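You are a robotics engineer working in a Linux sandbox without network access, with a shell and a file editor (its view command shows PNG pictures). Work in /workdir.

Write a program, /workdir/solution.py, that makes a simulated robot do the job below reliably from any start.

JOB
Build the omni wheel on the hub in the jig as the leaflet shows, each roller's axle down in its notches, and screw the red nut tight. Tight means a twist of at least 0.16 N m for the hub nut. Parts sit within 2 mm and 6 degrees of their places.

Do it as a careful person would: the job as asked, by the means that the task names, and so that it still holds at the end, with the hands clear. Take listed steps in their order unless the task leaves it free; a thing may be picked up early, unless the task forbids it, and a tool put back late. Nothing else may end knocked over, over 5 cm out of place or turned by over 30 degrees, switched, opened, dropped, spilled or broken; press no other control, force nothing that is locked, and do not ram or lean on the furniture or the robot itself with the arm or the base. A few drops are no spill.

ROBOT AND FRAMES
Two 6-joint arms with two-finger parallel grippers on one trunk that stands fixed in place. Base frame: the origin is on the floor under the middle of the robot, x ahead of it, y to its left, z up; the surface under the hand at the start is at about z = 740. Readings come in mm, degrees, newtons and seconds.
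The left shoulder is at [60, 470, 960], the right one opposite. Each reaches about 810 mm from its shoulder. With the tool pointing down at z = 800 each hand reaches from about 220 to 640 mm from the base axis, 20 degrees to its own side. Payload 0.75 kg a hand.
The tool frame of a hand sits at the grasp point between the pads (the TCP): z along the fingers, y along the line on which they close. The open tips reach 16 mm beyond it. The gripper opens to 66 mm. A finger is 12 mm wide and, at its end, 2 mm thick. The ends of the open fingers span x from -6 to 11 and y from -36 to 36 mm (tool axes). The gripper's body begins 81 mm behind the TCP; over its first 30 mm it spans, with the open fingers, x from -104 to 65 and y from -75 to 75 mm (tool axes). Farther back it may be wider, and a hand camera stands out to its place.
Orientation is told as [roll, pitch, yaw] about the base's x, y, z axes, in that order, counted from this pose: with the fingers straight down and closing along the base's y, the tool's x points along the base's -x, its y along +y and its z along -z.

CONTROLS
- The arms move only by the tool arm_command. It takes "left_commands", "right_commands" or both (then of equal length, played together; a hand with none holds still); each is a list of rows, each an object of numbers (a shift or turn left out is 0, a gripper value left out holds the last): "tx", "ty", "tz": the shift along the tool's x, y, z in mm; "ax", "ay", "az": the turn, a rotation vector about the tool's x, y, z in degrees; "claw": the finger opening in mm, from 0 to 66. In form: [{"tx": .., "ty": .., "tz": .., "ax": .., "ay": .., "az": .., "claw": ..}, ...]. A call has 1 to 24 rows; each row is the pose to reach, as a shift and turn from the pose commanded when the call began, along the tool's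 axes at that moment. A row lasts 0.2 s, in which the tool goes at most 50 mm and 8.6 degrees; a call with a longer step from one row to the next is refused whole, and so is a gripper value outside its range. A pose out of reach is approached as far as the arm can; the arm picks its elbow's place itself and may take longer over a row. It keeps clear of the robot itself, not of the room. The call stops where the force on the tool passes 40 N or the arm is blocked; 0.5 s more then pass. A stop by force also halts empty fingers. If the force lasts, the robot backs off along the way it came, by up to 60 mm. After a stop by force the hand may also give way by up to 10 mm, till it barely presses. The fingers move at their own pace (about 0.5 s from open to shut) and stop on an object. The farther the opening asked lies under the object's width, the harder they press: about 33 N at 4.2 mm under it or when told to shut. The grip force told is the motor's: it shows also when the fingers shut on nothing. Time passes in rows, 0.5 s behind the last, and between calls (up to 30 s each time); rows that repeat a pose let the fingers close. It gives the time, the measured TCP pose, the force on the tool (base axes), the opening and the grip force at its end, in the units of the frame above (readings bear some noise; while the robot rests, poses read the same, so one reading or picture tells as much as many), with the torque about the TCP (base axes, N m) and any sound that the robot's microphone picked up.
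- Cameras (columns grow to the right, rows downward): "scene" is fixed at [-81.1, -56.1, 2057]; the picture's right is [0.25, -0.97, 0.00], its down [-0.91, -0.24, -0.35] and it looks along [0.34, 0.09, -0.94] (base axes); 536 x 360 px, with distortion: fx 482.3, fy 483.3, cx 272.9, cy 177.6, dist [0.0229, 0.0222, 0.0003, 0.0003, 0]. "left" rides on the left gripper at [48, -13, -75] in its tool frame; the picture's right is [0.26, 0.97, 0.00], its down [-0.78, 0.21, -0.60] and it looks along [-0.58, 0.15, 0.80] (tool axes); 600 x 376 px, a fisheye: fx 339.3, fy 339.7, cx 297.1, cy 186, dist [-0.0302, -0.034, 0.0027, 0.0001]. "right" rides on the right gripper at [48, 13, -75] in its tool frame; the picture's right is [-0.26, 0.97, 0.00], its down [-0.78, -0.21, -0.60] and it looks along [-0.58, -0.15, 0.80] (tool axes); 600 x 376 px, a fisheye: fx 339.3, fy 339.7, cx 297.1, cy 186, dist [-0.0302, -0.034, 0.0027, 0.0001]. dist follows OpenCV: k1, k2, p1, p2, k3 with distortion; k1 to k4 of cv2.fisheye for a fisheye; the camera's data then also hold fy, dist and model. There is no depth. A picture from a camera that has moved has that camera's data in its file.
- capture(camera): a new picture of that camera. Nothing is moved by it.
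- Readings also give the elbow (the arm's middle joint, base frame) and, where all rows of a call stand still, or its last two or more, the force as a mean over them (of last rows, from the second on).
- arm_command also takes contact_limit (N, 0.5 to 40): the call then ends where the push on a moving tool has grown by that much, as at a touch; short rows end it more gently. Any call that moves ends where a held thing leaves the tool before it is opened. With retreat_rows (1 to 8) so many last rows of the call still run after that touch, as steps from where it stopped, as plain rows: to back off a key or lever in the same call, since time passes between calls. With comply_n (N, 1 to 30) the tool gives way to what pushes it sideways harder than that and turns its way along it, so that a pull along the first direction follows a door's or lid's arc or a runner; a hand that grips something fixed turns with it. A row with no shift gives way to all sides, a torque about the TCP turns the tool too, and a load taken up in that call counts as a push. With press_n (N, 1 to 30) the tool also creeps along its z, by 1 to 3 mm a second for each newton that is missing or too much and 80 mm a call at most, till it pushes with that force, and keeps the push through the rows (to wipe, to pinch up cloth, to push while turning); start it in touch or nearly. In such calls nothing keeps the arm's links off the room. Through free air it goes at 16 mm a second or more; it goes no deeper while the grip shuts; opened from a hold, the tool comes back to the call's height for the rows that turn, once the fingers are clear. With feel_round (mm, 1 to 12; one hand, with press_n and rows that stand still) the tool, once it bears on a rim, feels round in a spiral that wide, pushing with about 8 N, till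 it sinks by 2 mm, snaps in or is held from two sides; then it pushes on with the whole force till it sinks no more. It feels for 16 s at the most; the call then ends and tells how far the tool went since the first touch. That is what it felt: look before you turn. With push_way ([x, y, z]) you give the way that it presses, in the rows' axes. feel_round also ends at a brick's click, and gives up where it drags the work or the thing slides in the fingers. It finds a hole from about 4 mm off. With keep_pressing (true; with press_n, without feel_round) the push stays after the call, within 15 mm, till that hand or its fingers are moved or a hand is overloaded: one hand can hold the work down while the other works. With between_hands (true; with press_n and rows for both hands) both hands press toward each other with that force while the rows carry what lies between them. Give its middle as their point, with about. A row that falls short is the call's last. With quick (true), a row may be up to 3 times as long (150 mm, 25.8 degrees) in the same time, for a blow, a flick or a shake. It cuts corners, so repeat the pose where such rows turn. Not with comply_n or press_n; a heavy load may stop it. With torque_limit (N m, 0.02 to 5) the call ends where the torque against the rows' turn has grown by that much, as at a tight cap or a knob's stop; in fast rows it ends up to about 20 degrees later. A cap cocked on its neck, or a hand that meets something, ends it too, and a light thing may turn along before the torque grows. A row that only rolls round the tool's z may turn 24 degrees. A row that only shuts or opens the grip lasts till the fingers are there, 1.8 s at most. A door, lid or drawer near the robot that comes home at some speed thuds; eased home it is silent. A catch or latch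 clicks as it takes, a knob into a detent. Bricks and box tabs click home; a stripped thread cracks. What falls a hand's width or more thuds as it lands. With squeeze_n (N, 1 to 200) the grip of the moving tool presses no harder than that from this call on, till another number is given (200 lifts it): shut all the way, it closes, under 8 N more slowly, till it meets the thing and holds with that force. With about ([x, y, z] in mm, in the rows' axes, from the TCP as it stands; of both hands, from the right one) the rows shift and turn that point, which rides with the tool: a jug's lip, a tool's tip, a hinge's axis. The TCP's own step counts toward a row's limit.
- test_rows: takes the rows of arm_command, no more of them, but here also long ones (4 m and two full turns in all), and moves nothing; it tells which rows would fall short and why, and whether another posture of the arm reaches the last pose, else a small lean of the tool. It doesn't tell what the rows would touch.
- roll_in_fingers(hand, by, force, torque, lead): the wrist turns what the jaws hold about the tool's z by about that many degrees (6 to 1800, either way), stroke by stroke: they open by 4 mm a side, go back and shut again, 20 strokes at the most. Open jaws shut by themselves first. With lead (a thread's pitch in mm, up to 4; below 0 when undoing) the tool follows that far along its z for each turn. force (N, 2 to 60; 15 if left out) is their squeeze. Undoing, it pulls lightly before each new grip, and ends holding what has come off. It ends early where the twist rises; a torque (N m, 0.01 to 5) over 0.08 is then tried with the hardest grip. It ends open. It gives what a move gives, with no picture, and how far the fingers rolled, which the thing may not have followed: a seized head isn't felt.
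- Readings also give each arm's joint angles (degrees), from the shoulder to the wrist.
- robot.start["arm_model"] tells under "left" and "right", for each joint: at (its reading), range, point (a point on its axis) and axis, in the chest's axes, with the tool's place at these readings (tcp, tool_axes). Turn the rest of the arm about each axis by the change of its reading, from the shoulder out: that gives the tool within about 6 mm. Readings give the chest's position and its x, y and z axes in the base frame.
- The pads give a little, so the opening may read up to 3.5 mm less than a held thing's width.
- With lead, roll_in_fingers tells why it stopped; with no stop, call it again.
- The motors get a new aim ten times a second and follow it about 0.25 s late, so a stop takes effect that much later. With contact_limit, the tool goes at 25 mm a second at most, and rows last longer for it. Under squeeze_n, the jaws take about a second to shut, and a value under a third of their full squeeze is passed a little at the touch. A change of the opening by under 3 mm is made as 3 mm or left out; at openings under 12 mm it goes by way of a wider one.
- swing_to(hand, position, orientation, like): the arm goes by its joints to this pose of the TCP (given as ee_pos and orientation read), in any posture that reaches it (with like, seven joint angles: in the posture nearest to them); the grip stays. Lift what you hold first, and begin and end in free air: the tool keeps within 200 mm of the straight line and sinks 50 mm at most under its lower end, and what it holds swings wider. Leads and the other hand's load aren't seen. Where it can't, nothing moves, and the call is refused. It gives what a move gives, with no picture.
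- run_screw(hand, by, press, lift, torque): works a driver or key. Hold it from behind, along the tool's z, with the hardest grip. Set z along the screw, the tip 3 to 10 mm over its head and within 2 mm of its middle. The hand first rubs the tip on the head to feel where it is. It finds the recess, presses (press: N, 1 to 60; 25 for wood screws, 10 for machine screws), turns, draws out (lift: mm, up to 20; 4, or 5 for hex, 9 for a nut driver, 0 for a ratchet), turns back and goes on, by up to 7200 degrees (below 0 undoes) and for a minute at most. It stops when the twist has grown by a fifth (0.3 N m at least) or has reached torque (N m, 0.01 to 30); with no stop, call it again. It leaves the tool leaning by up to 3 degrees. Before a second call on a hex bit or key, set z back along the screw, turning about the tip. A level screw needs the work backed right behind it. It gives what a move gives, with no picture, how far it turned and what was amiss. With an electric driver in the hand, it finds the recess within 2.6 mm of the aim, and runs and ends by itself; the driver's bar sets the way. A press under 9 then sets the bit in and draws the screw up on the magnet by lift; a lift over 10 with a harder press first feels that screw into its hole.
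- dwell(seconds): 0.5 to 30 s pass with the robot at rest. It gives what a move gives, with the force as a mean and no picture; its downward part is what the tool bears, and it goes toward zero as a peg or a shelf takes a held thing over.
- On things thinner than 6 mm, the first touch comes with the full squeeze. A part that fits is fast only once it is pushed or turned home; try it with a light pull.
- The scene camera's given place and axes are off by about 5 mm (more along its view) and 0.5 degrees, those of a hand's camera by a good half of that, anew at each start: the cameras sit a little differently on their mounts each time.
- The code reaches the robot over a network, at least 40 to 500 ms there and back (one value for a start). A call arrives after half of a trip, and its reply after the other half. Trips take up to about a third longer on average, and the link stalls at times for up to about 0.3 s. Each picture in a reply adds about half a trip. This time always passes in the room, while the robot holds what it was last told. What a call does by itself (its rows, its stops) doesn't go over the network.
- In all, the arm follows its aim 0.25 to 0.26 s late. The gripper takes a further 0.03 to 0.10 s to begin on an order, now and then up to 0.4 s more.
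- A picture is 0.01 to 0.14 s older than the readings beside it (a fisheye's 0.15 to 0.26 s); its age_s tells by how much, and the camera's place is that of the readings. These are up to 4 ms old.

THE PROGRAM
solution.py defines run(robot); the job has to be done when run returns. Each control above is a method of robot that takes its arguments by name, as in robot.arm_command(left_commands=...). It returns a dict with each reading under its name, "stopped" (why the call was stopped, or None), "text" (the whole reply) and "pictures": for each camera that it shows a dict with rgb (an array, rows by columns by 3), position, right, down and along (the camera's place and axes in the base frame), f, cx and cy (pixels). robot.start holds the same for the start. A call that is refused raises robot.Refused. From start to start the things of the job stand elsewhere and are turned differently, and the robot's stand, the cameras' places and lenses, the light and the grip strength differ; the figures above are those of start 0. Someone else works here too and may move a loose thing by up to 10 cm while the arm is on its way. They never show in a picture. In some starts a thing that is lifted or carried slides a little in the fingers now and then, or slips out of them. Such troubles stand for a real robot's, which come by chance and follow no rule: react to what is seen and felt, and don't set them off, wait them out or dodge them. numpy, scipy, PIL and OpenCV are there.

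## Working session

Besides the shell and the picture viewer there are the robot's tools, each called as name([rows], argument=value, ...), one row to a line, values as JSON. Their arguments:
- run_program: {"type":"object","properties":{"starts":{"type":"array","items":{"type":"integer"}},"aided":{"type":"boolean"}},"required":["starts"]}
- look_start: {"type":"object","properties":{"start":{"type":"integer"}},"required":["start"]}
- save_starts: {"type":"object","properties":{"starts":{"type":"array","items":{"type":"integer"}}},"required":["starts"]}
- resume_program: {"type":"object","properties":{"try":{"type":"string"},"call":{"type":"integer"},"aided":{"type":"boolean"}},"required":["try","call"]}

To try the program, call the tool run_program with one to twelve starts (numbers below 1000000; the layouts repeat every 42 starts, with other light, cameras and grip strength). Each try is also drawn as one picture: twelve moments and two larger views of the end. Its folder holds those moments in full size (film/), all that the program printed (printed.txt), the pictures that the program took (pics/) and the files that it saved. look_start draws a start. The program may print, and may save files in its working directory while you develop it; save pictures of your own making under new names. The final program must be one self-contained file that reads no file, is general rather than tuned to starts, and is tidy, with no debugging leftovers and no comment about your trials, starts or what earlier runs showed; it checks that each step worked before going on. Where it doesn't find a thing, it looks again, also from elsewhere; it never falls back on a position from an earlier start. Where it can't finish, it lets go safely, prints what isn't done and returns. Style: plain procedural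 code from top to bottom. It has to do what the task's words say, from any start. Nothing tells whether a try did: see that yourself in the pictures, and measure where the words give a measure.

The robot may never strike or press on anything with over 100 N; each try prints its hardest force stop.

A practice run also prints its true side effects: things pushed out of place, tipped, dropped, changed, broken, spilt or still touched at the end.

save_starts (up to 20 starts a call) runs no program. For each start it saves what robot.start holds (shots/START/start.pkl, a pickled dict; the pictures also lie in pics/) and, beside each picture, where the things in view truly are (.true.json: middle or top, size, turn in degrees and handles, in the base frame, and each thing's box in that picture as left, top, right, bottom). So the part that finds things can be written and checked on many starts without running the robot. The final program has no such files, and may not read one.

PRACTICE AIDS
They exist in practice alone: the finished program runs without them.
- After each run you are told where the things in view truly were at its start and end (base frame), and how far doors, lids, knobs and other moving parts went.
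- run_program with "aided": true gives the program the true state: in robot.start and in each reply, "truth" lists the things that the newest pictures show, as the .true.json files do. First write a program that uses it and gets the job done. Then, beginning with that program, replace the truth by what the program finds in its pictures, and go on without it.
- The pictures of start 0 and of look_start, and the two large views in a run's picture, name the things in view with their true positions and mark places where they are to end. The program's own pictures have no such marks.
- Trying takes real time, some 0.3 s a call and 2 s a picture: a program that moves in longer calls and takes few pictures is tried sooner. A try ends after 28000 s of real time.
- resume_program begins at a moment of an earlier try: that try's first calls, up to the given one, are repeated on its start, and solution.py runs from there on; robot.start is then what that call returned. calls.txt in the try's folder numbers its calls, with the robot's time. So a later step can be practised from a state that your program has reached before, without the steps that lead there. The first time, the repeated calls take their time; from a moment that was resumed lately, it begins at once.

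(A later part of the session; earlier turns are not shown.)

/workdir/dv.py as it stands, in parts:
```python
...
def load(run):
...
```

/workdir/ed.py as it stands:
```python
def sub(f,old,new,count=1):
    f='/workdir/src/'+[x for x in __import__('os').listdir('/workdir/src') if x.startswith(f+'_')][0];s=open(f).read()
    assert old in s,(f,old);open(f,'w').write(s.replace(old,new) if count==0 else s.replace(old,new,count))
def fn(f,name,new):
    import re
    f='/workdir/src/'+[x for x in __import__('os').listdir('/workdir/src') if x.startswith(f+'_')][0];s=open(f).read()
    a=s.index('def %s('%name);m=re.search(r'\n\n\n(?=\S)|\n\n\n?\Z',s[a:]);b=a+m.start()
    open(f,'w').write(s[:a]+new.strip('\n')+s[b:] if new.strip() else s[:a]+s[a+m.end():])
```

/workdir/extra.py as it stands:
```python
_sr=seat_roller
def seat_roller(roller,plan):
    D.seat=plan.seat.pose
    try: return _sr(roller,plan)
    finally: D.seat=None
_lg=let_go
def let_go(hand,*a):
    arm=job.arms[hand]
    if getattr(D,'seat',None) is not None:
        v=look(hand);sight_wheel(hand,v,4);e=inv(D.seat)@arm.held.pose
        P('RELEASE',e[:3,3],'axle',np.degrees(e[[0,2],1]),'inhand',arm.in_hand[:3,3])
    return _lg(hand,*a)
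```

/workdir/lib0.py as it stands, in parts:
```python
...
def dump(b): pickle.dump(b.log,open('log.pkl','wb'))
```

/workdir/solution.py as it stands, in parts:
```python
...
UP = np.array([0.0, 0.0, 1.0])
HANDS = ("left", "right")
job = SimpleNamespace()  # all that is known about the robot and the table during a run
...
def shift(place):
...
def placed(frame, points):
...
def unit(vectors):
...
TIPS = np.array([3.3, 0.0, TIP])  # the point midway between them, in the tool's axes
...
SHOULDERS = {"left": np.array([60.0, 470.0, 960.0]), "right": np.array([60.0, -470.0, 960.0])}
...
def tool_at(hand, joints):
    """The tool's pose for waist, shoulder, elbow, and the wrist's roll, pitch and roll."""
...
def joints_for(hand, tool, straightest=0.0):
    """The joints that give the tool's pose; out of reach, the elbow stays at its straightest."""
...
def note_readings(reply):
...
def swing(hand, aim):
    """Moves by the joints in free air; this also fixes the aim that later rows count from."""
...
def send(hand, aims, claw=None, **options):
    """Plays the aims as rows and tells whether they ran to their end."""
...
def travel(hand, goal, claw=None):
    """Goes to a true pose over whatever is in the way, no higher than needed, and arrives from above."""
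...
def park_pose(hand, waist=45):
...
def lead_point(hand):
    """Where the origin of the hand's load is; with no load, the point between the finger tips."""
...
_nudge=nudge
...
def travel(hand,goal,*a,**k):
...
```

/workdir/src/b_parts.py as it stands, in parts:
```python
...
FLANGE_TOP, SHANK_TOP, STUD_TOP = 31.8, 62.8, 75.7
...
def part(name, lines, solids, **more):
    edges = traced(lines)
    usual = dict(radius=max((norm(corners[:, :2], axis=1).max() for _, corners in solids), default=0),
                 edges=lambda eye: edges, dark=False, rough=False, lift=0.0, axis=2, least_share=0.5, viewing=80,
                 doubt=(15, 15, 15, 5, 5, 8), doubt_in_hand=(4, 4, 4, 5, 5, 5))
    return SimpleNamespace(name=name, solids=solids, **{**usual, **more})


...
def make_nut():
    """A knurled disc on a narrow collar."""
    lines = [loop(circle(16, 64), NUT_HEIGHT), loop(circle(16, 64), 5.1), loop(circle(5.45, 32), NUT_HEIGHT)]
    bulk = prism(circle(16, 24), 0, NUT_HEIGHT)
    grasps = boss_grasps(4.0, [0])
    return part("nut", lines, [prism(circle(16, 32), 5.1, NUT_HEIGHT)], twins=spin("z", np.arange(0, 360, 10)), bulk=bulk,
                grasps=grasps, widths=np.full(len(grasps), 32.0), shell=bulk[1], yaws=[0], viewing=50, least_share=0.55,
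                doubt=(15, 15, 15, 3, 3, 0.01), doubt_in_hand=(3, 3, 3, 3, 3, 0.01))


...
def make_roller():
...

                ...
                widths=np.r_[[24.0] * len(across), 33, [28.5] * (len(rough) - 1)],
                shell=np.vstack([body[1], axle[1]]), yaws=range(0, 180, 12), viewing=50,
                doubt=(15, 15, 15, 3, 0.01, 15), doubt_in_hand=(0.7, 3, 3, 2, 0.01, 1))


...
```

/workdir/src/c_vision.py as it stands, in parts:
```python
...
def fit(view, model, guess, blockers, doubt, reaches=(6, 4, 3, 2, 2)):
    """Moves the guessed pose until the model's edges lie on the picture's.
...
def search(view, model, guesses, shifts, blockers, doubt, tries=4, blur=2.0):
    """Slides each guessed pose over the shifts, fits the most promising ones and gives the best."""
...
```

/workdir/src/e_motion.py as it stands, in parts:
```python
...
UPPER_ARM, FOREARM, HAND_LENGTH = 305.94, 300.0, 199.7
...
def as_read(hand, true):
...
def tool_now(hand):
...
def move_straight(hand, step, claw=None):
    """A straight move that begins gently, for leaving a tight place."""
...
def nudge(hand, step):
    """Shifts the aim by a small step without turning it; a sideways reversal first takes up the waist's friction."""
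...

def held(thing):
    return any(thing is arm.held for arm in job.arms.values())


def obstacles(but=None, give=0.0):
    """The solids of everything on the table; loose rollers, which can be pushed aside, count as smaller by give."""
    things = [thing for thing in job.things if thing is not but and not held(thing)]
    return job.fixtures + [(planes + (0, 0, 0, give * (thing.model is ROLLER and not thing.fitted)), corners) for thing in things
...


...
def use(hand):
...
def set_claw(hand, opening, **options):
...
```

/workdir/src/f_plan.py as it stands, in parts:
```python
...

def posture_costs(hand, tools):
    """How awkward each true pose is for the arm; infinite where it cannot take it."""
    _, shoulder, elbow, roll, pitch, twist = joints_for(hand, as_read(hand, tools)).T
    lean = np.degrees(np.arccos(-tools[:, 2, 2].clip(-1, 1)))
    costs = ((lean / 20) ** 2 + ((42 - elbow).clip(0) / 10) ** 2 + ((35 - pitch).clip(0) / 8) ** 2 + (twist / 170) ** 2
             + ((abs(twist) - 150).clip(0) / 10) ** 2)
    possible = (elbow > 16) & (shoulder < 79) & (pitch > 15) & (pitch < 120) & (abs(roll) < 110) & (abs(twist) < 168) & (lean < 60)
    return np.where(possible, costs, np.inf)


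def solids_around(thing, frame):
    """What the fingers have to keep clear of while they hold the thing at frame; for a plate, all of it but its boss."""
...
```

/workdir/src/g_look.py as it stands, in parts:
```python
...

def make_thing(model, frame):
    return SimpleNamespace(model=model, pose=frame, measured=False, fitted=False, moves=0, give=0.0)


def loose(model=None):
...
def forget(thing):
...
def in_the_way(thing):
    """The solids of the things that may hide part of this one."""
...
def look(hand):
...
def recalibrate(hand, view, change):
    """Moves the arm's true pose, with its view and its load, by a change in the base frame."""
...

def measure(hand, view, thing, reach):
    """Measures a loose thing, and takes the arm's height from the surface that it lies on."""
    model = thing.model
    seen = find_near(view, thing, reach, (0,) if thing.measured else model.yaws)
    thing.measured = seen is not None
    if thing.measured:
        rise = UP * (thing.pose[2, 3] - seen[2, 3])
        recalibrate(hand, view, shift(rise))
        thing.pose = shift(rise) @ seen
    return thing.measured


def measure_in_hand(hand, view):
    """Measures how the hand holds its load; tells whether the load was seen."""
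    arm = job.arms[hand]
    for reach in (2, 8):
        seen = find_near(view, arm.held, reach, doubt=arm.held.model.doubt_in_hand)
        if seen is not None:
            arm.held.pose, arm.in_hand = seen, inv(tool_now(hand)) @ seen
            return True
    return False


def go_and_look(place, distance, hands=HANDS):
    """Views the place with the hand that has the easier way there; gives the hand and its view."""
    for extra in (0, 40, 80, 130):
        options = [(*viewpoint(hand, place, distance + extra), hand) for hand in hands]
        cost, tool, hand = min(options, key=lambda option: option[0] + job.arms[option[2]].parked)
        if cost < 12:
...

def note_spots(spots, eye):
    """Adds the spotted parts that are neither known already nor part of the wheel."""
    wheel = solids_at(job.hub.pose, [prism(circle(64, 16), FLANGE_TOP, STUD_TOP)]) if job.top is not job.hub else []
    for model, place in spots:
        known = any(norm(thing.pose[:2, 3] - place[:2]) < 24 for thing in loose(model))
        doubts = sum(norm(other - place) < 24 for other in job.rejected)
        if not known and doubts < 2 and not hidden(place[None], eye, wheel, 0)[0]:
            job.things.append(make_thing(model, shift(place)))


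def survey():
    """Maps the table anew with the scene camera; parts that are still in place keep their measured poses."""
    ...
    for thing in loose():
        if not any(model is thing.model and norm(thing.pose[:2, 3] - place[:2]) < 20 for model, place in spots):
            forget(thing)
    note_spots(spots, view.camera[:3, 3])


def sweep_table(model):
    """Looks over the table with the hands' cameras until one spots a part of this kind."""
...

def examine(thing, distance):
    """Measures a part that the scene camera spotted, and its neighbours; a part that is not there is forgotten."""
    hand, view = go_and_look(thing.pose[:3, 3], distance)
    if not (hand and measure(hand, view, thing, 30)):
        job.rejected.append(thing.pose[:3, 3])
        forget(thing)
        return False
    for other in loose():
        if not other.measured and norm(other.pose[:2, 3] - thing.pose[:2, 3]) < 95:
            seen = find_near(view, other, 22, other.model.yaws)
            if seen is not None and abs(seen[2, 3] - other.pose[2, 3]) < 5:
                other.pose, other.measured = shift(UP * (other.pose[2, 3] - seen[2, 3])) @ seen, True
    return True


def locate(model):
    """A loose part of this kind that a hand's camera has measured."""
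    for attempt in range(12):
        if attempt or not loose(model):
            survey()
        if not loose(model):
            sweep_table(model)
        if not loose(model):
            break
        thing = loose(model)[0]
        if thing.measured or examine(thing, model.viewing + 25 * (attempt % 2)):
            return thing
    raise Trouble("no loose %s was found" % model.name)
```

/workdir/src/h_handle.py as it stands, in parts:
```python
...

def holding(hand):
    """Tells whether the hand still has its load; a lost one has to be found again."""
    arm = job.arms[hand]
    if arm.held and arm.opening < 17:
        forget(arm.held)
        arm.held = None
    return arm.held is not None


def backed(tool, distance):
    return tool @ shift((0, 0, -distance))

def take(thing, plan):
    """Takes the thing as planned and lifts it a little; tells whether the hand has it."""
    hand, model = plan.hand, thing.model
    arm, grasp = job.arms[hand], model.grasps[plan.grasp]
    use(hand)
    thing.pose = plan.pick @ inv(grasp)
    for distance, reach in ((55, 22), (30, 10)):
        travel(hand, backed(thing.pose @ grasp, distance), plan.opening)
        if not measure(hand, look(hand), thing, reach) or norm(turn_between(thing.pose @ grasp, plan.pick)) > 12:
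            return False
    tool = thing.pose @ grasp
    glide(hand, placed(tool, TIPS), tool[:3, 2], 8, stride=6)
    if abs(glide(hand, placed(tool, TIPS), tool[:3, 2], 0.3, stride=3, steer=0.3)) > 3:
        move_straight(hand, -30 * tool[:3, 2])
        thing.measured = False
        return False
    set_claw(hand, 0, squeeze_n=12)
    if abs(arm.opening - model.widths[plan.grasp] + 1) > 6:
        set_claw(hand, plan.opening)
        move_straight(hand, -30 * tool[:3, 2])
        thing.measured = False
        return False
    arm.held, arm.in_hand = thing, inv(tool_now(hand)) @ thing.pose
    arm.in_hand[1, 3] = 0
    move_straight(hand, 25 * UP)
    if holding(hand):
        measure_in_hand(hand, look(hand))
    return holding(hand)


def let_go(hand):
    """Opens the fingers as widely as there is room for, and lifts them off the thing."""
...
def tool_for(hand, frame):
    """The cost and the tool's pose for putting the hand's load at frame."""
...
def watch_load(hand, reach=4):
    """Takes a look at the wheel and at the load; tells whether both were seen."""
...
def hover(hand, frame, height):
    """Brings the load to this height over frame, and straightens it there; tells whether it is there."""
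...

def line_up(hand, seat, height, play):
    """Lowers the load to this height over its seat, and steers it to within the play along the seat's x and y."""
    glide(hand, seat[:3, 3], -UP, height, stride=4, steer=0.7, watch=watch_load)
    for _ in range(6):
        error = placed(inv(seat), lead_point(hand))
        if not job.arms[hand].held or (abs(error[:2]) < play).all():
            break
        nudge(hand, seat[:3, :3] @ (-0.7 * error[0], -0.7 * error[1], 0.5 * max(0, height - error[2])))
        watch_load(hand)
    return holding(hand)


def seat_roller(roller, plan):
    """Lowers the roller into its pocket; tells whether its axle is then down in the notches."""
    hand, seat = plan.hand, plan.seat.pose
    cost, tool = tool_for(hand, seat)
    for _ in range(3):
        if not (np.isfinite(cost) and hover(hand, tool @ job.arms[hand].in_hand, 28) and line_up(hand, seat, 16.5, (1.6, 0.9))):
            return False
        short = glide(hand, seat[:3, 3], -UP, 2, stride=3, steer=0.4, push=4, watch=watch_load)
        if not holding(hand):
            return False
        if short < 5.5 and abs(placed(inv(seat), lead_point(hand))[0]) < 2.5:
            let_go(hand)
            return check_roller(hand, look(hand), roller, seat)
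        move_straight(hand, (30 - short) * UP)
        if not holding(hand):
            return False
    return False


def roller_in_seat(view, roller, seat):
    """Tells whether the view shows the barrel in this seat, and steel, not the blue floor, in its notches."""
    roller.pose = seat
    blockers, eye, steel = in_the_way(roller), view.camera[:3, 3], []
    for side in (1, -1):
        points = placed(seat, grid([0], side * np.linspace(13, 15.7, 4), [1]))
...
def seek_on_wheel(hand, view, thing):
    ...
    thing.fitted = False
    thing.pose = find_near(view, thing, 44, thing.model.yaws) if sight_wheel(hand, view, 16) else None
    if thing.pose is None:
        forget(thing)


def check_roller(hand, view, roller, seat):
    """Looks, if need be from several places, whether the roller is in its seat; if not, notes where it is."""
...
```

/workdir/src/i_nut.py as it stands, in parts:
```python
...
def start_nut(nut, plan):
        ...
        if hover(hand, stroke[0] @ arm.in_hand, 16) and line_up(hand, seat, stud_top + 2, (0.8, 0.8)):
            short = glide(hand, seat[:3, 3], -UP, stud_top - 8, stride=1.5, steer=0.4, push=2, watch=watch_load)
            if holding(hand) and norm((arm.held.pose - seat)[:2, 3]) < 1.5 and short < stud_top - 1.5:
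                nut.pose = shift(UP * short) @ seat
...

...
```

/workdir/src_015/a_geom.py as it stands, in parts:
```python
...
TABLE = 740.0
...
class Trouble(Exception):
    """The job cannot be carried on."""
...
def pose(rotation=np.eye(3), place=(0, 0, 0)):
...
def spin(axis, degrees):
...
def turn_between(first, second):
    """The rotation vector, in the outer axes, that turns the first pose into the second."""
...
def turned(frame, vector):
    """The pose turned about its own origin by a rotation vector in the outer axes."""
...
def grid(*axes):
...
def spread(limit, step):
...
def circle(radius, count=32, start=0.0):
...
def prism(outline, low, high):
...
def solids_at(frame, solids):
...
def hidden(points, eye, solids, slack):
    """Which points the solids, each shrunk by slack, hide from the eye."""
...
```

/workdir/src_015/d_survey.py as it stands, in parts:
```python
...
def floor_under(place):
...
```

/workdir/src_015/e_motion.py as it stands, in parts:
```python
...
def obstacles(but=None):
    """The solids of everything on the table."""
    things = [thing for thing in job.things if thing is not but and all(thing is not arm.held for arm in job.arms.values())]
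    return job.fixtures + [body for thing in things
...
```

```bash
cd /workdir && cat > x1.py <<'E'
def jac(hand,point):
    arm=job.arms[hand];j=joints_for(hand,arm.aim)
    return j,np.stack([(placed(tool_at(hand,j+0.01*e),point)-placed(tool_at(hand,j),point))/0.01 for e in np.eye(6)],1)
def nudge2(hand,step,V,first):
    arm=job.arms[hand];j,J=jac(hand,TIPS);r=joints_for(hand,arm.reading)
    d=np.zeros(6);d[[0,1,4]]=np.linalg.solve(J[:,[0,1,4]],step)
    if first:
        arm.side=np.zeros(6)
        if V!=4: d[2]=r[2]-0.35-j[2]
    for k,b,thr in ((0,0.1,0.025),(4,{1:0,2:0.2,3:0.35,4:0.2}[V],0.05)):
        if abs(d[k])>thr: 
            s=np.sign(d[k]);d[k]+=(s-arm.side[k])*b;arm.side[k]=s
    send(hand,[tool_at(hand,j+d)])
def body(robot):
    job.robot, job.things, job.fixtures, job.rejected = robot, [], [], []
    job.arms = {hand: SimpleNamespace(turn=np.eye(3), offset=np.zeros(3), sway=0, parked=True, held=None) for hand in HANDS}
    note_readings(robot.start)
    for hand in HANDS: swing(hand, park_pose(hand))
    out=[];rng=np.random.default_rng(0)
    for hand,sg in (('left',1),('right',-1)):
      for el in (33,39,46,62):
        for rep in range(3):
          q=np.array([-sg*rng.uniform(35,50),0,el,rng.uniform(-10,10),0,rng.uniform(-90,90)]);lean=rng.uniform(0,20)
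          for sh in np.arange(30,80,.1):
              q[1]=sh;q[4]=180-sh-el-lean
              if tool_at(hand,q)[2,3]<850: break
          T=tool_at(hand,q);goal=placed(T,TIPS);out_=unit((goal-SHOULDERS[hand])*(1,1,0));side=np.cross(UP,out_)
          for V in rng.permutation(5):
            travel(hand,shift(UP*40+rng.normal(0,2,3))@T);travel(hand,shift(UP*26)@T);E=[]
            for k in range(8):
                e=goal-lead_point(hand);E.append([e@out_,e@side,-e[2]])
                ac=0.7*e*(1,1,0)
                if V==0:
                    ac-=(ac@out_-np.clip(ac@out_,-1,1))*out_;_nudge(hand,ac-3*UP)
                else:
                    if V==1: ac-=(ac@out_-np.clip(ac@out_,-0.8,3))*out_
                    nudge2(hand,ac-3*UP,V,k==0)
            out.append((hand,el,V,np.array(E)))
      travel(hand,park_pose(hand))
    pickle.dump(out,open('x1.pkl','wb'))
E
python3 mk.py 0 13 && cat x1.py >> solution.py
```

```text
(no output)
```

run_program(starts=[1], aided=true)

```text
start 1: the program ran to its end; ended at 1457 s after 1219 calls; force stops 0; side effects: none; picture: runs/023_start1/film.png
truly, at the start (base frame, mm): notched plate middle [520.0, -298.0, 747.0], turned 67.0 degrees; star plate middle [545.0, -137.0, 748.0], turned -95.0 degrees; rubber roller middle [389.0, 49.0, 752.0], turned 115.0 degrees; rubber roller middle [661.0, 235.0, 752.0], turned 163.0 degrees; rubber roller middle [412.0, 179.0, 761.0], turned -17.0 degrees; rubber roller middle [399.0, -34.0, 752.0], turned -108.0 degrees; rubber roller middle [312.0, 94.0, 752.0], turned -74.0 degrees; rubber roller middle [460.0, 263.0, 752.0], turned 123.0 degrees; rubber roller middle [402.0, 267.0, 752.0], turned -142.0 degrees; rubber roller middle [537.0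, 65.0, 752.0], turned 5.0 degrees; hub nut middle [382.0, -245.0, 747.0], turned 71.0 degrees; wheel hub middle [490.0, -20.0, 782.0], turned -90.0 degrees; parts board middle [480.0, 155.0, 746.0], turned -90.0 degrees; red lead middle [443.0, -465.0, 743.0]; red plug middle [536.0, -441.0, 746.0], turned -90.0 degrees; leaflet middle [778.0, -135.0, 873.0], turned -88.0 degrees
truly, at the end (base frame, mm): notched plate middle [520.0, -298.0, 747.0], turned 67.0 degrees; star plate middle [545.0, -137.0, 748.0], turned -95.0 degrees; rubber roller middle [389.0, 49.0, 752.0], turned 115.0 degrees; rubber roller middle [661.0, 235.0, 752.0], turned 163.0 degrees; rubber roller middle [412.0, 179.0, 761.0], turned -17.0 degrees; rubber roller middle [399.0, -34.0, 752.0], turned -108.0 degrees; rubber roller middle [312.0, 94.0, 752.0], turned -74.0 degrees; rubber roller middle [460.0, 263.0, 752.0], turned 123.0 degrees; rubber roller middle [402.0, 267.0, 752.0], turned -142.0 degrees; rubber roller middle [537.0, 65.0, 752.0], turned 5.0 degrees; hub nut middle [382.0, -245.0, 747.0], turned 71.0 degrees; black lead middle [438.0, -570.0, 743.0]; red lead middle [443.0, -465.0, 743.0]
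```

```bash
cd /workdir; python3 - <<'E'
import pickle,numpy as np
np.set_printoptions(suppress=True,linewidth=200,precision=2)
o=pickle.load(open('runs/023_start1/x1.pkl','rb'))
for V in range(5):
    E=np.array([e for h,el,v,e in o if v==V])
    print(V,'rad rms',np.sqrt((E[:,:,0]**2).mean(0)),'mean',E[:,3:,0].mean().round(2),'tan',np.sqrt((E[:,:,1]**2).mean(0)),'dz',np.diff(E[:,:,2]).mean().round(1),np.diff(E[:,:,2]).std().round(1))
    print('    by elbow',[np.sqrt(np.mean([e[3:,0]**2 for h,el,v,e in o if v==V and el==k])).round(2) for k in (33,39,46,62)])
for h,el,v,e in o[:30]:
    if v in(2,4): print(el,v,e[:,0])
E
```

```text
0 rad rms [0.89 0.61 0.69 0.59 0.62 0.45 0.39 0.71] mean 0.03 tan [1.01 0.56 0.51 0.5  0.54 0.5  0.39 0.39] dz -2.9 1.2
    by elbow [np.float64(0.66), np.float64(0.54), np.float64(0.58), np.float64(0.46)]
1 rad rms [0.98 1.06 1.33 1.25 1.17 1.03 1.1  1.4 ] mean 0.27 tan [1.1  0.59 0.57 0.54 0.55 0.51 0.46 0.41] dz -3.3 1.7
    by elbow [np.float64(1.08), np.float64(1.05), np.float64(1.22), np.float64(1.41)]
2 rad rms [1.1  1.14 1.26 1.02 1.04 1.02 1.03 1.16] mean 0.06 tan [0.97 0.61 0.57 0.51 0.41 0.55 0.5  0.39] dz -2.9 1.7
    by elbow [np.float64(1.14), np.float64(1.06), np.float64(0.94), np.float64(1.08)]
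3 rad rms [0.97 1.33 1.57 1.29 1.38 1.3  1.12 1.09] mean 0.13 tan [0.94 0.44 0.51 0.51 0.45 0.55 0.42 0.43] dz -3.2 1.8
    by elbow [np.float64(1.47), np.float64(1.1), np.float64(1.18), np.float64(1.17)]
4 rad rms [1.14 0.74 0.98 1.24 0.91 1.19 1.19 0.78] mean 0.22 tan [0.97 0.47 0.41 0.44 0.5  0.39 0.46 0.32] dz -3.1 1.7
    by elbow [np.float64(1.13), np.float64(1.02), np.float64(1.22), np.float64(0.92)]
33 4 [ 0.21  0.29 -0.97  0.19  0.5  -1.38  0.31  1.18]
33 2 [ 0.16  0.15 -1.18  0.62  1.39  0.09 -0.64 -2.16]
33 4 [ 0.13  0.42 -0.63  1.37 -0.7  -0.66  0.96 -0.03]
33 2 [-1.4  -0.94 -1.03 -0.58  1.12  0.98  1.06 -0.17]
33 2 [1.43 3.6  0.84 0.06 0.16 0.12 1.84 0.13]
33 4 [ 1.33  0.45 -0.59 -2.35  0.28  0.33  0.51  1.24]
39 2 [-0.67  0.19  0.36 -0.85  0.28 -0.35 -0.86 -0.48]
39 4 [-1.97 -0.13  0.57  1.74 -1.8   2.    0.72  0.4 ]
39 2 [ 0.53  0.67  0.31 -1.26  1.71  0.01 -1.9   0.37]
39 4 [-2.03  0.08  0.19 -0.73 -0.04  0.07  1.15  1.42]
39 2 [-0.99 -0.84 -1.96  0.42 -1.21  0.88  0.61 -1.58]
39 4 [-0.8  -0.27 -0.36  0.52  0.2   1.27  1.    0.03]
```

```bash
cd /workdir && cp -r src src_022 && python3 - <<'E'
from ed import *
# parts
sub('b','least_share=0.5, viewing=80','least_share=0.55, viewing=80')
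sub('b','yaws=[0], viewing=50, least_share=0.55,','yaws=[0], viewing=50, least_share=0.62,')
sub('b','yaws=range(0, 180, 12), viewing=50,','yaws=range(0, 180, 12), viewing=50, least_share=0.77,')
# motion
fn('e','glide','''
def glide(hand, goal, way, until, stride=3.5, steer=0.6, push=6):
    """Steps the lead point along the way toward its goal, until it is that far short of it.

    Each step corrects the drift across the way, toward and away from the shoulder only gently, as
    the elbow jumps when it reverses. A point that is held up is pushed with some newtons and then
    relieved. The result is how far short it ended.
    """
    arm = job.arms[hand]
    outward = unit((goal - SHOULDERS[hand]) * (1, 1, 0))
    lag, free = 0.0, np.clip(arm.force[2], 3, 6)
    for _ in range(30):
        here = lead_point(hand)
        short = (goal - here) @ way
        if short < until + 0.8 or lag > 3 + push or lag > 3 and arm.force[2] > free + push:
            break
        step = min(stride, short - until)
        across = steer * (goal - here - short * way)
        across -= (across @ outward - np.clip(across @ outward, -0.3 * step, 0.3 * step)) * outward
        if not nudge(hand, step * way + across):
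            lag = 0.0
            break
        lag = max(0.0, lag + step + (here - lead_point(hand)) @ way)
    if lag > 6 or lag > 3 and arm.force[2] > free + 3:
        nudge(hand, -lag * way)
    return float((goal - lead_point(hand)) @ way)
''')
# plan
fn('f','posture_costs','''
def posture_costs(hand, tools):
    """How awkward each true pose is for the arm; infinite where it cannot take it."""
    _, shoulder, elbow, roll, pitch, twist = joints_for(hand, as_read(hand, tools)).T
    lean = np.degrees(np.arccos(-tools[:, 2, 2].clip(-1, 1)))
    off_trunk = norm((tools[:, :3, 3] - HAND_LENGTH * tools[:, :3, 2])[:, :2], axis=1)
    costs = ((lean / 20) ** 2 + ((45 - elbow).clip(0) / 9) ** 2 + ((35 - pitch).clip(0) / 8) ** 2 + (twist / 170) ** 2
             + ((abs(twist) - 150).clip(0) / 10) ** 2 + ((275 - off_trunk).clip(0) / 20) ** 2)
    possible = (elbow > 18) & (shoulder < 79) & (pitch > 15) & (pitch < 120) & (abs(roll) < 110) & (abs(twist) < 168)
    return np.where(possible & (lean < 60) & (off_trunk > 238), costs, np.inf)
''')
# looking
fn('g','make_thing','''
def make_thing(model, frame, doubts=0):
    """A thing on the table; doubts counts the reasons to try the other parts of its kind first."""
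    return SimpleNamespace(model=model, pose=frame, measured=False, fitted=False, doubts=doubts, moves=0, give=0.0)
''')
fn('g','find_near','''
def find_near(view, thing, reach, yaws=(0,), least_share=None):
    """Looks for the thing within reach of where it is believed to be; gives its pose or None."""
    model = thing.model
    shifts = grid(spread(reach, 2), spread(reach, 2), spread(min(reach, 16), 8))
    for other in job.things:
        if other.fitted and other.model is model and other is not thing:
            shifts = shifts[norm((thing.pose[:3, 3] + shifts - other.pose[:3, 3])[:, :2], axis=1) > 17]
    if not len(shifts):
        return None
    seen = search(view, model, [turned(thing.pose, UP * yaw) for yaw in yaws], shifts, in_the_way(thing), model.doubt,
                  tries=4 if reach > 6 else 1, blur=2.0 if reach > 6 else 1.2)
    return seen.pose if seen.share > (least_share or model.least_share) and seen.count > 18 else None
''')
fn('g','measure','''
def measure(hand, view, thing, reach):
    """Measures a loose thing, and takes the arm's height from the surface that it lies on."""
    arm, model = job.arms[hand], thing.model
    on_wheel = thing.pose[2, 3] > TABLE + FLANGE_TOP
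    seen = find_near(view, thing, reach, (0,) if thing.measured else model.yaws, 0.55 if on_wheel else None)
    thing.measured = seen is not None and abs(arm.offset[2] + (thing.pose - seen)[2, 3] - arm.at_wheel[1][2]) < 20
    if thing.measured:
        rise = UP * (thing.pose - seen)[2, 3]
        recalibrate(hand, view, shift(rise))
        thing.pose = shift(rise) @ seen
    return thing.measured
''')
fn('g','measure_in_hand','''
def measure_in_hand(hand, view):
    """Measures how the hand holds its load, if that has clearly changed; tells whether the load was seen."""
    arm = job.arms[hand]
    thing, blockers = arm.held, in_the_way(arm.held)
    kept = fit(view, thing.model, thing.pose, blockers, (0.001,) * 6, (2,))
    for reach, tilts, blur in ((2, [0], 1.2), (8, spread(16, 8), 2.0)):
        seen = search(view, thing.model, thing.pose @ inv(arm.in_hand) @ shift(TIPS) @ spin("y", tilts) @ shift(-TIPS) @ arm.in_hand,
                      grid(*[spread(reach, 2)] * 3), blockers, thing.model.doubt_in_hand, tries=1 + reach // 3, blur=blur)
        if seen.share > 0.48 and seen.count > 1.1 * kept.count + 3:
            thing.pose, arm.in_hand = seen.pose, inv(tool_now(hand)) @ seen.pose
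            return True
        if kept.share > 0.35 and seen.count < 1.5 * kept.count:
            return True
    return False
''')
fn('g','note_spots','''
def note_spots(spots, eye):
    """Adds the spotted parts that are neither known already nor part of the wheel."""
    wheel = solids_at(job.hub.pose, [prism(circle(64, 16), FLANGE_TOP, STUD_TOP)]) if job.top is not job.hub else []
    for model, place in spots:
        known = any(norm(thing.pose[:2, 3] - place[:2]) < 24 for thing in loose(model))
        rejections = sum(norm(other - place) < 24 for other in job.rejected)
        if not known and rejections < 3 and not hidden(place[None], eye, wheel, 0)[0]:
            job.things.append(make_thing(model, shift(place), rejections + 1.5 * far_from_hub(place)))
''')
sub('g','def note_spots(','''def far_from_hub(place):
    return norm((place - job.hub.pose[:3, 3])[:2]) > 390


def note_spots(''')
sub('g','''        if not any(model is thing.model and norm(thing.pose[:2, 3] - place[:2]) < 20 for model, place in spots):
''','''        if not (thing.measured and any(model is thing.model and norm(thing.pose[:2, 3] - place[:2]) < 20 for model, place in spots)):
''')
fn('g','examine','''
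def examine(thing, distance):
    """Measures a part that the scene camera spotted, and its neighbours; a part that is not there is forgotten."""
    for arm in job.arms.values():
        arm.turn, arm.offset = arm.at_wheel
    hand, view = go_and_look(thing.pose[:3, 3], distance + 70 * far_from_hub(thing.pose[:3, 3]))
    if not (hand and measure(hand, view, thing, 30)):
        job.rejected.append(thing.pose[:3, 3])
        forget(thing)
        return False
    for other in loose():
        if not other.measured and norm(other.pose[:2, 3] - thing.pose[:2, 3]) < 95:
            seen = find_near(view, other, 22, other.model.yaws)
            if seen is not None and abs(seen[2, 3] - other.pose[2, 3]) < 5:
                other.pose, other.measured = shift(UP * (other.pose[2, 3] - seen[2, 3])) @ seen, True
    return True
''')
fn('g','locate','''
def locate(model):
    """A loose part of this kind that a hand's camera has measured."""
    for attempt in range(14):
        if attempt or not any(thing.measured or thing.doubts < 1 for thing in loose(model)):
            survey()
        if not loose(model):
            sweep_table(model)
        if not loose(model):
            break
        thing = min(loose(model), key=lambda thing: thing.doubts)
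        if thing.measured or examine(thing, model.viewing + 25 * (attempt % 2)):
            return thing
    raise Trouble("no loose %s was found" % model.name)
''')
# handling
fn('h','holding','''
def holding(hand):
    """Tells whether the hand still has its load; a lost one has to be found again, under the hand at first."""
    arm, thing = job.arms[hand], job.arms[hand].held
    if thing and arm.opening < 17:
        place = lead_point(hand)
        thing.pose, thing.measured = shift((*place[:2], floor_under(place) + thing.model.lift)), False
        arm.held = None
    return arm.held is not None
''')
fn('h','take','''
def take(thing, plan):
    """Takes the thing as planned and lifts it a little; tells whether the hand has it."""
    hand, model = plan.hand, thing.model
    arm, grasp = job.arms[hand], model.grasps[plan.grasp]
    use(hand)
    thing.pose = plan.pick @ inv(grasp)
    for attempt in range(3):
        before = thing.pose
        if not (travel(hand, backed(before @ grasp, 30 if attempt else 36), plan.opening) and measure(hand, look(hand), thing, 20)):
            return False
        if norm(turn_between(thing.pose @ grasp, plan.pick)) > 12:
            return False
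        if norm((thing.pose - before)[:3, 3]) < 4 and norm(turn_between(thing.pose, before)) < 3:
            break
    tool = thing.pose @ grasp
    glide(hand, placed(tool, TIPS), tool[:3, 2], 8, stride=6)
    if abs(glide(hand, placed(tool, TIPS), tool[:3, 2], 0.3, stride=3, steer=0.3)) < 3:
        set_claw(hand, 0, squeeze_n=12)
    if abs(arm.opening - model.widths[plan.grasp] + 1) > 4.5:
        set_claw(hand, plan.opening)
        move_straight(hand, -30 * tool[:3, 2])
        thing.measured = False
        return False
    arm.held, arm.in_hand = thing, inv(tool_now(hand)) @ thing.pose
    arm.in_hand[1, 3] = 0
    move_straight(hand, 25 * UP)
    if holding(hand):
        measure_in_hand(hand, look(hand))
    return holding(hand)
''')
fn('h','line_up','''
def line_up(hand, seat, height, play):
    """Lowers the load to this height over its seat, and steers it to within the play along the seat's x and y."""
    glide(hand, seat[:3, 3], -UP, height + 1, stride=4, steer=0.7)
    for _ in range(7):
        watch_load(hand)
        error = placed(inv(seat), lead_point(hand))
        if not job.arms[hand].held or (abs(error[:2]) < play).all() and error[2] < height + 2.5:
            break
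        nudge(hand, seat[:3, :3] @ (-0.7 * error[0], -0.7 * error[1], 0.6 * (height - error[2])))
    return holding(hand)
''')
fn('h','seat_roller','''
def seat_roller(roller, plan):
    """Lowers the roller into its pocket; tells whether its axle is then down in the notches."""
    hand, seat = plan.hand, plan.seat.pose
    for _ in range(4):
        cost, tool = tool_for(hand, seat)
        if not (np.isfinite(cost) and hover(hand, tool @ job.arms[hand].in_hand, 28) and line_up(hand, seat, 15.5, (1.6, 0.7))):
            return False
        for height in (9.5, 2):
            glide(hand, seat[:3, 3], -UP, height, stride=3, steer=0.4, push=3)
            watch_load(hand)
            radial, _, short = placed(inv(seat), lead_point(hand))
            if not holding(hand) or short > height + 3.2:
                break
        if not holding(hand):
            return False
        if short < 5.5 and abs(radial) < 2.5:
            let_go(hand)
            return check_roller(hand, look(hand), roller, seat)
        move_straight(hand, (30 - short) * UP)
        if not holding(hand):
            return False
    return False
''')
sub('h','thing.pose = find_near(view, thing, 44, thing.model.yaws) if','thing.pose = find_near(view, thing, 44, thing.model.yaws, 0.6) if')
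sub('h','''            forget(thing)
            job.things.append(thing)
            thing.give += 3
''','''            thing.doubts, thing.give = thing.doubts + 0.4, thing.give + 3
''')
sub('i','''            short = glide(hand, seat[:3, 3], -UP, stud_top - 8, stride=1.5, steer=0.4, push=2, watch=watch_load)
''','''            glide(hand, seat[:3, 3], -UP, stud_top - 8, stride=1.5, steer=0.4, push=2)
            watch_load(hand)
            short = (lead_point(hand) - seat[:3, 3])[2]
''')
sub('e','''def held(thing):
    return any(thing is arm.held for arm in job.arms.values())


''','')
sub('e','and not held(thing)]','and all(thing is not arm.held for arm in job.arms.values())]')
E
sed -n '/^def bring/,$p' src/h_handle.py; python3 - <<'E'
import sys;sys.path.insert(0,'/workdir')
from dv import *
# widths read when gripping
for r in sorted(glob.glob('/workdir/runs/02[12]*')):
    run,f,m,t=load(r.split('/')[-1])
    print(run[-10:],[rep[('left' if 'left_commands' in kw else 'right')+'_gripper_width'] for n,k,kw,rep in m if kw.get('squeeze_n')==12][:16])
E
```

```text
def bring(model, frames, seat_it):
    """Brings a part of this kind to one of the frames and seats it; gives the part."""
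    for _ in range(12):
        thing = locate(model)
        plan = plan_move(thing, [make_seat(thing, frame) for frame in frames])
        if not np.isfinite(plan.cost):
            thing.doubts, thing.give = thing.doubts + 0.4, thing.give + 3
        elif (not plan.seat or model not in (NOTCHED, STAR) or rehearse(plan)) and take(thing, plan):
            if plan.seat and seat_it(thing, plan):
                return thing
            if holding(plan.hand):
                put_down(plan.hand, None if plan.seat else plan.spot)
    raise Trouble("the %s would not go into place" % model.name)


021_start0 [33.3, 22.8, 22.8, 23.1, 22.8, 23.1, 22.8, 22.8, 22.8, 22.8, 33.3, 33.3, 30.9]
021_start1 [33.3, 22.7, 22.9, 22.7, 23.0, 22.9, 22.9, 22.9, 22.7, 22.9, 22.9, 22.7, 22.7, 22.9, 22.7, 22.9]
022_start1 [33.3, 23.0, 22.7, 22.7, 23.0, 22.7, 22.9, 22.7, 22.9, 22.9, 33.3, 29.9, 29.1]
022_start2 [33.5, 32.2, 22.9, 32.2, 22.9, 22.9, 22.9, 22.9, 22.9, 22.9, 22.9, 22.9, 23.0, 33.1, 30.4]
022_start3 [33.4, 23.0, 22.8, 28.8, 22.8, 22.8, 22.8, 23.0, 22.8, 32.4, 22.8, 33.4, 31.2, 29.0]
022_start4 [33.4, 22.9, 22.9, 22.9, 22.9, 22.9, 29.1, 22.9, 23.1]
022_start6 [33.5, 22.9, 22.9, 22.9, 23.0, 29.0, 22.9, 22.9, 22.9, 32.2, 22.9, 33.5, 33.5, 30.4]
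022_start9 [23.9, 33.6, 23.0, 23.0, 23.0, 32.2, 22.8, 23.0, 23.0, 23.0, 28.8]
```

```bash
cd /workdir && ls && wc -l src/*.py && cat mk.py && cat src/z_dev.py && cat extra.py
```

```text
body.py
dv.py
e1.py
e10.py
e11.py
e12.py
e13.py
e14.py
e15.py
e16.py
e17.py
e18.py
e19.py
e2.py
e20.py
e21.py
e3.py
e4.py
e5.py
e6.py
e7.py
e8.py
e9.py
ed.py
errs.pkl
extra.py
extra_base.py
kin.py
lib0.py
mk.py
mont.py
pics
rep.py
runs
shots
solution.py
src
src_015
src_022
start0
stats.py
t1.py
t2.py
t3.py
t4.py
t5.py
t6.py
v
vis0.py
x1.py
  143 src/a_geom.py
  170 src/b_parts.py
  127 src/c_vision.py
  116 src/d_survey.py
  204 src/e_motion.py
  131 src/f_plan.py
  221 src/g_look.py
  256 src/h_handle.py
   81 src/i_nut.py
  110 src/j_job.py
   77 src/z_dev.py
 1636 total
# python3 mk.py first last [checkpoint file]  -> development solution.py
import glob,sys,base64,zlib,os
src=''.join(open(f).read() for f in sorted(glob.glob('src/[a-y]_*.py')))
first,last=int(sys.argv[1]),int(sys.argv[2])
ck=base64.b64encode(zlib.compress(open(sys.argv[3],'rb').read())).decode() if len(sys.argv)>3 else ''
pre=[n for n in 'calibrate locate take put_down hover seat_roller rehearse seat_plate survey sweep_table let_go screw_nut start_nut examine inspect_rollers plate_is_down press_plate fetch_from_behind_hub line_up seek_on_wheel'.split() if 'def %s('%n in src]
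post=[n for n in 'plan_move glide set_claw check_roller move_straight turn_nut sight_nut'.split() if 'def %s('%n in src]
src+='WRAP_PRE=%r\nWRAP_POST=%r\n'%(pre,post)+open('src/z_dev.py').read()
src+=open('extra.py').read() if os.path.exists('extra.py') else ''
src+='''
def body(robot):
    steps=[lambda:prepare(robot),mount_notched_plate]+[mount_roller]*8+[lambda:(mount_rollers(),mount_star_plate()),lambda:mount_nut(),clear_hands]
    if %r: restore(robot,%r)
    for k in range(%d,%d):
        steps[k]();checkpoint(k+1)
    if 'after' in globals(): after()
def run(robot): dev_run(robot,body)
'''%(bool(ck),ck,first,last)
open('solution.py','w').write(src)
# ---- development wrapper
import pickle,sys,time,traceback,types,os,base64
np.set_printoptions(suppress=True,linewidth=200,precision=1)
MODELS={m.name:m for m in (HUB,NOTCHED,STAR,NUT,ROLLER)}
D=SimpleNamespace(n=0,t=0,fits=[],depth=0,pic=None,moves=[],out=open('log.txt','w'),truth={})
def P(*a):
    print('%4d %5.0f '%(D.n,D.t)+' '*D.depth+' '.join(str(x) for x in a),file=D.out,flush=True)
class Rob:
    def __init__(s,r): s.r=r;s.start=r.start;s.Refused=r.Refused
    def __getattr__(s,k):
        def f(**kw):
            D.n+=1
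            r=getattr(s.r,k)(**kw);D.t=r.get('time_s',D.t)
            if k=='capture':
                D.pic=(D.n,kw['camera']);D.truth[D.n]=r.get('truth')
            else:
                h=kw.get('hand') or ('left' if 'left_commands' in kw else 'right')
                D.moves.append((D.n,k,kw,{a:b for a,b in r.items() if a not in('pictures','truth')}))
                odd=[l for l in r['text'].split('\n') if not l.startswith(('left','right','time_s','chest','stop')) and l.strip()]
                if r['stopped'] or any(w in r['text'] for w in('out of reach','thud','click','crack','sound')): P('!!',k,r['stopped'],str(odd)[:400])
            return r
        return f
def short(x):
    if isinstance(x,np.ndarray) and x.shape==(4,4): return '<%s y%.1f t%.1f>'%(x[:3,3],np.degrees(np.arctan2(x[1,0],x[0,0])),np.degrees(np.arccos(min(1,abs(x[2,2])))))
    if isinstance(x,SimpleNamespace):
        if hasattr(x,'model'): return x.model.name+(str(x.pose[:3,3].round()) if x.pose is not None else '')
        if hasattr(x,'cost'): return 'plan(%s %.1f g%d %s)'%(x.hand,x.cost,x.grasp,x.seat and short(x.seat.pose))
        return getattr(x,'name','.')
    if isinstance(x,(list,tuple)): return '['+' '.join(short(y) for y in x[:2])+']' if len(x)<3 else '[%d]'%len(x)
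    if isinstance(x,float): return '%.1f'%x
    return getattr(x,'__name__',None) or (str(x) if np.size(x)<4 else '..')
def wrap(name,pre=True):
    f=globals()[name]
    def g(*a,**k):
        if pre: P(name,*map(short,a))
        D.depth+=1
        try: r=f(*a,**k)
        finally: D.depth-=1
        if not pre: P(name,*map(short,a),'->',short(r))
        elif r is not None: P('->',short(r))
        return r
    globals()[name]=g
_search=search
def search(view,model,guesses,shifts,blockers,doubt,**k):
    r=_search(view,model,guesses,shifts,blockers,doubt,**k)
    if D.pic[1]!='scene':
        g=min(guesses,key=lambda g:norm(turn_between(g,r.pose)));e=inv(g)@r.pose
        P('fit',model.name,'#%d'%D.pic[0],r.count,'%.2f'%r.share,'d',r.pose[:3,3]-g[:3,3],'own',e[:3,3],'rot',turn_between(np.eye(4),e))
        D.fits.append(dict(pic=D.pic,lens={a:b for a,b in view.lens.items() if a!='rgb'},camera=view.camera,vb=view.blockers,blockers=[(p.astype(np.float32),c[:0]) for p,c in blockers],model=model.name,guess=g,pose=r.pose,share=r.share,count=r.count,doubt=doubt))
    return r
_nudge=nudge
def nudge(hand,step):
    a=tool_now(hand);r=_nudge(hand,step);b=tool_now(hand)
    P('nudge',step,'got',(b-a)[:3,3],'F',job.arms[hand].force[2],'off',(inv(D.seat)@b@job.arms[hand].in_hand)[:3,3] if getattr(D,'seat',None) is not None and job.arms[hand].held else '');return r
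_travel=travel
def travel(hand,goal,*a,**k):
    r=_travel(hand,goal,*a,**k);b=tool_now(hand)
    P('travel',hand,short(goal),'err',(b-goal)[:3,3],turn_between(goal,b),'j',joints_for(hand,job.arms[hand].reading).round(),r);return r
for n in WRAP_PRE: wrap(n)
for n in WRAP_POST: wrap(n,False)
class Pk(pickle.Pickler):
    def persistent_id(s,o):
        if o is job.robot: return 'robot'
        for k,m in MODELS.items():
            if o is m: return k
class Un(pickle.Unpickler):
    def persistent_load(s,k): return MODELS.get(k)
def checkpoint(k):
    with open('ck%d.pkl'%k,'wb') as f: Pk(f).dump((D.n,vars(job)))
    P('=== checkpoint',k);print('ck',k,'call',D.n,'t',round(D.t))
def restore(robot,data):
    import io,zlib
    D.n,v=Un(io.BytesIO(zlib.decompress(base64.b64decode(data)))).load();vars(job).update(v);job.robot=robot
def dev_run(robot,body):
    try: body(Rob(robot))
    except Exception: P(traceback.format_exc());print(traceback.format_exc()[-700:])
    finally: pickle.dump((D.fits,D.moves,D.truth),open('log.pkl','wb'))
_sr=seat_roller
def seat_roller(roller,plan):
    D.seat=plan.seat.pose
    try: return _sr(roller,plan)
    finally: D.seat=None
_lg=let_go
def let_go(hand,*a):
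    arm=job.arms[hand]
    if getattr(D,'seat',None) is not None:
        v=look(hand);sight_wheel(hand,v,4);e=inv(D.seat)@arm.held.pose
        P('RELEASE',e[:3,3],'axle',np.degrees(e[[0,2],1]),'inhand',arm.in_hand[:3,3])
    return _lg(hand,*a)
```

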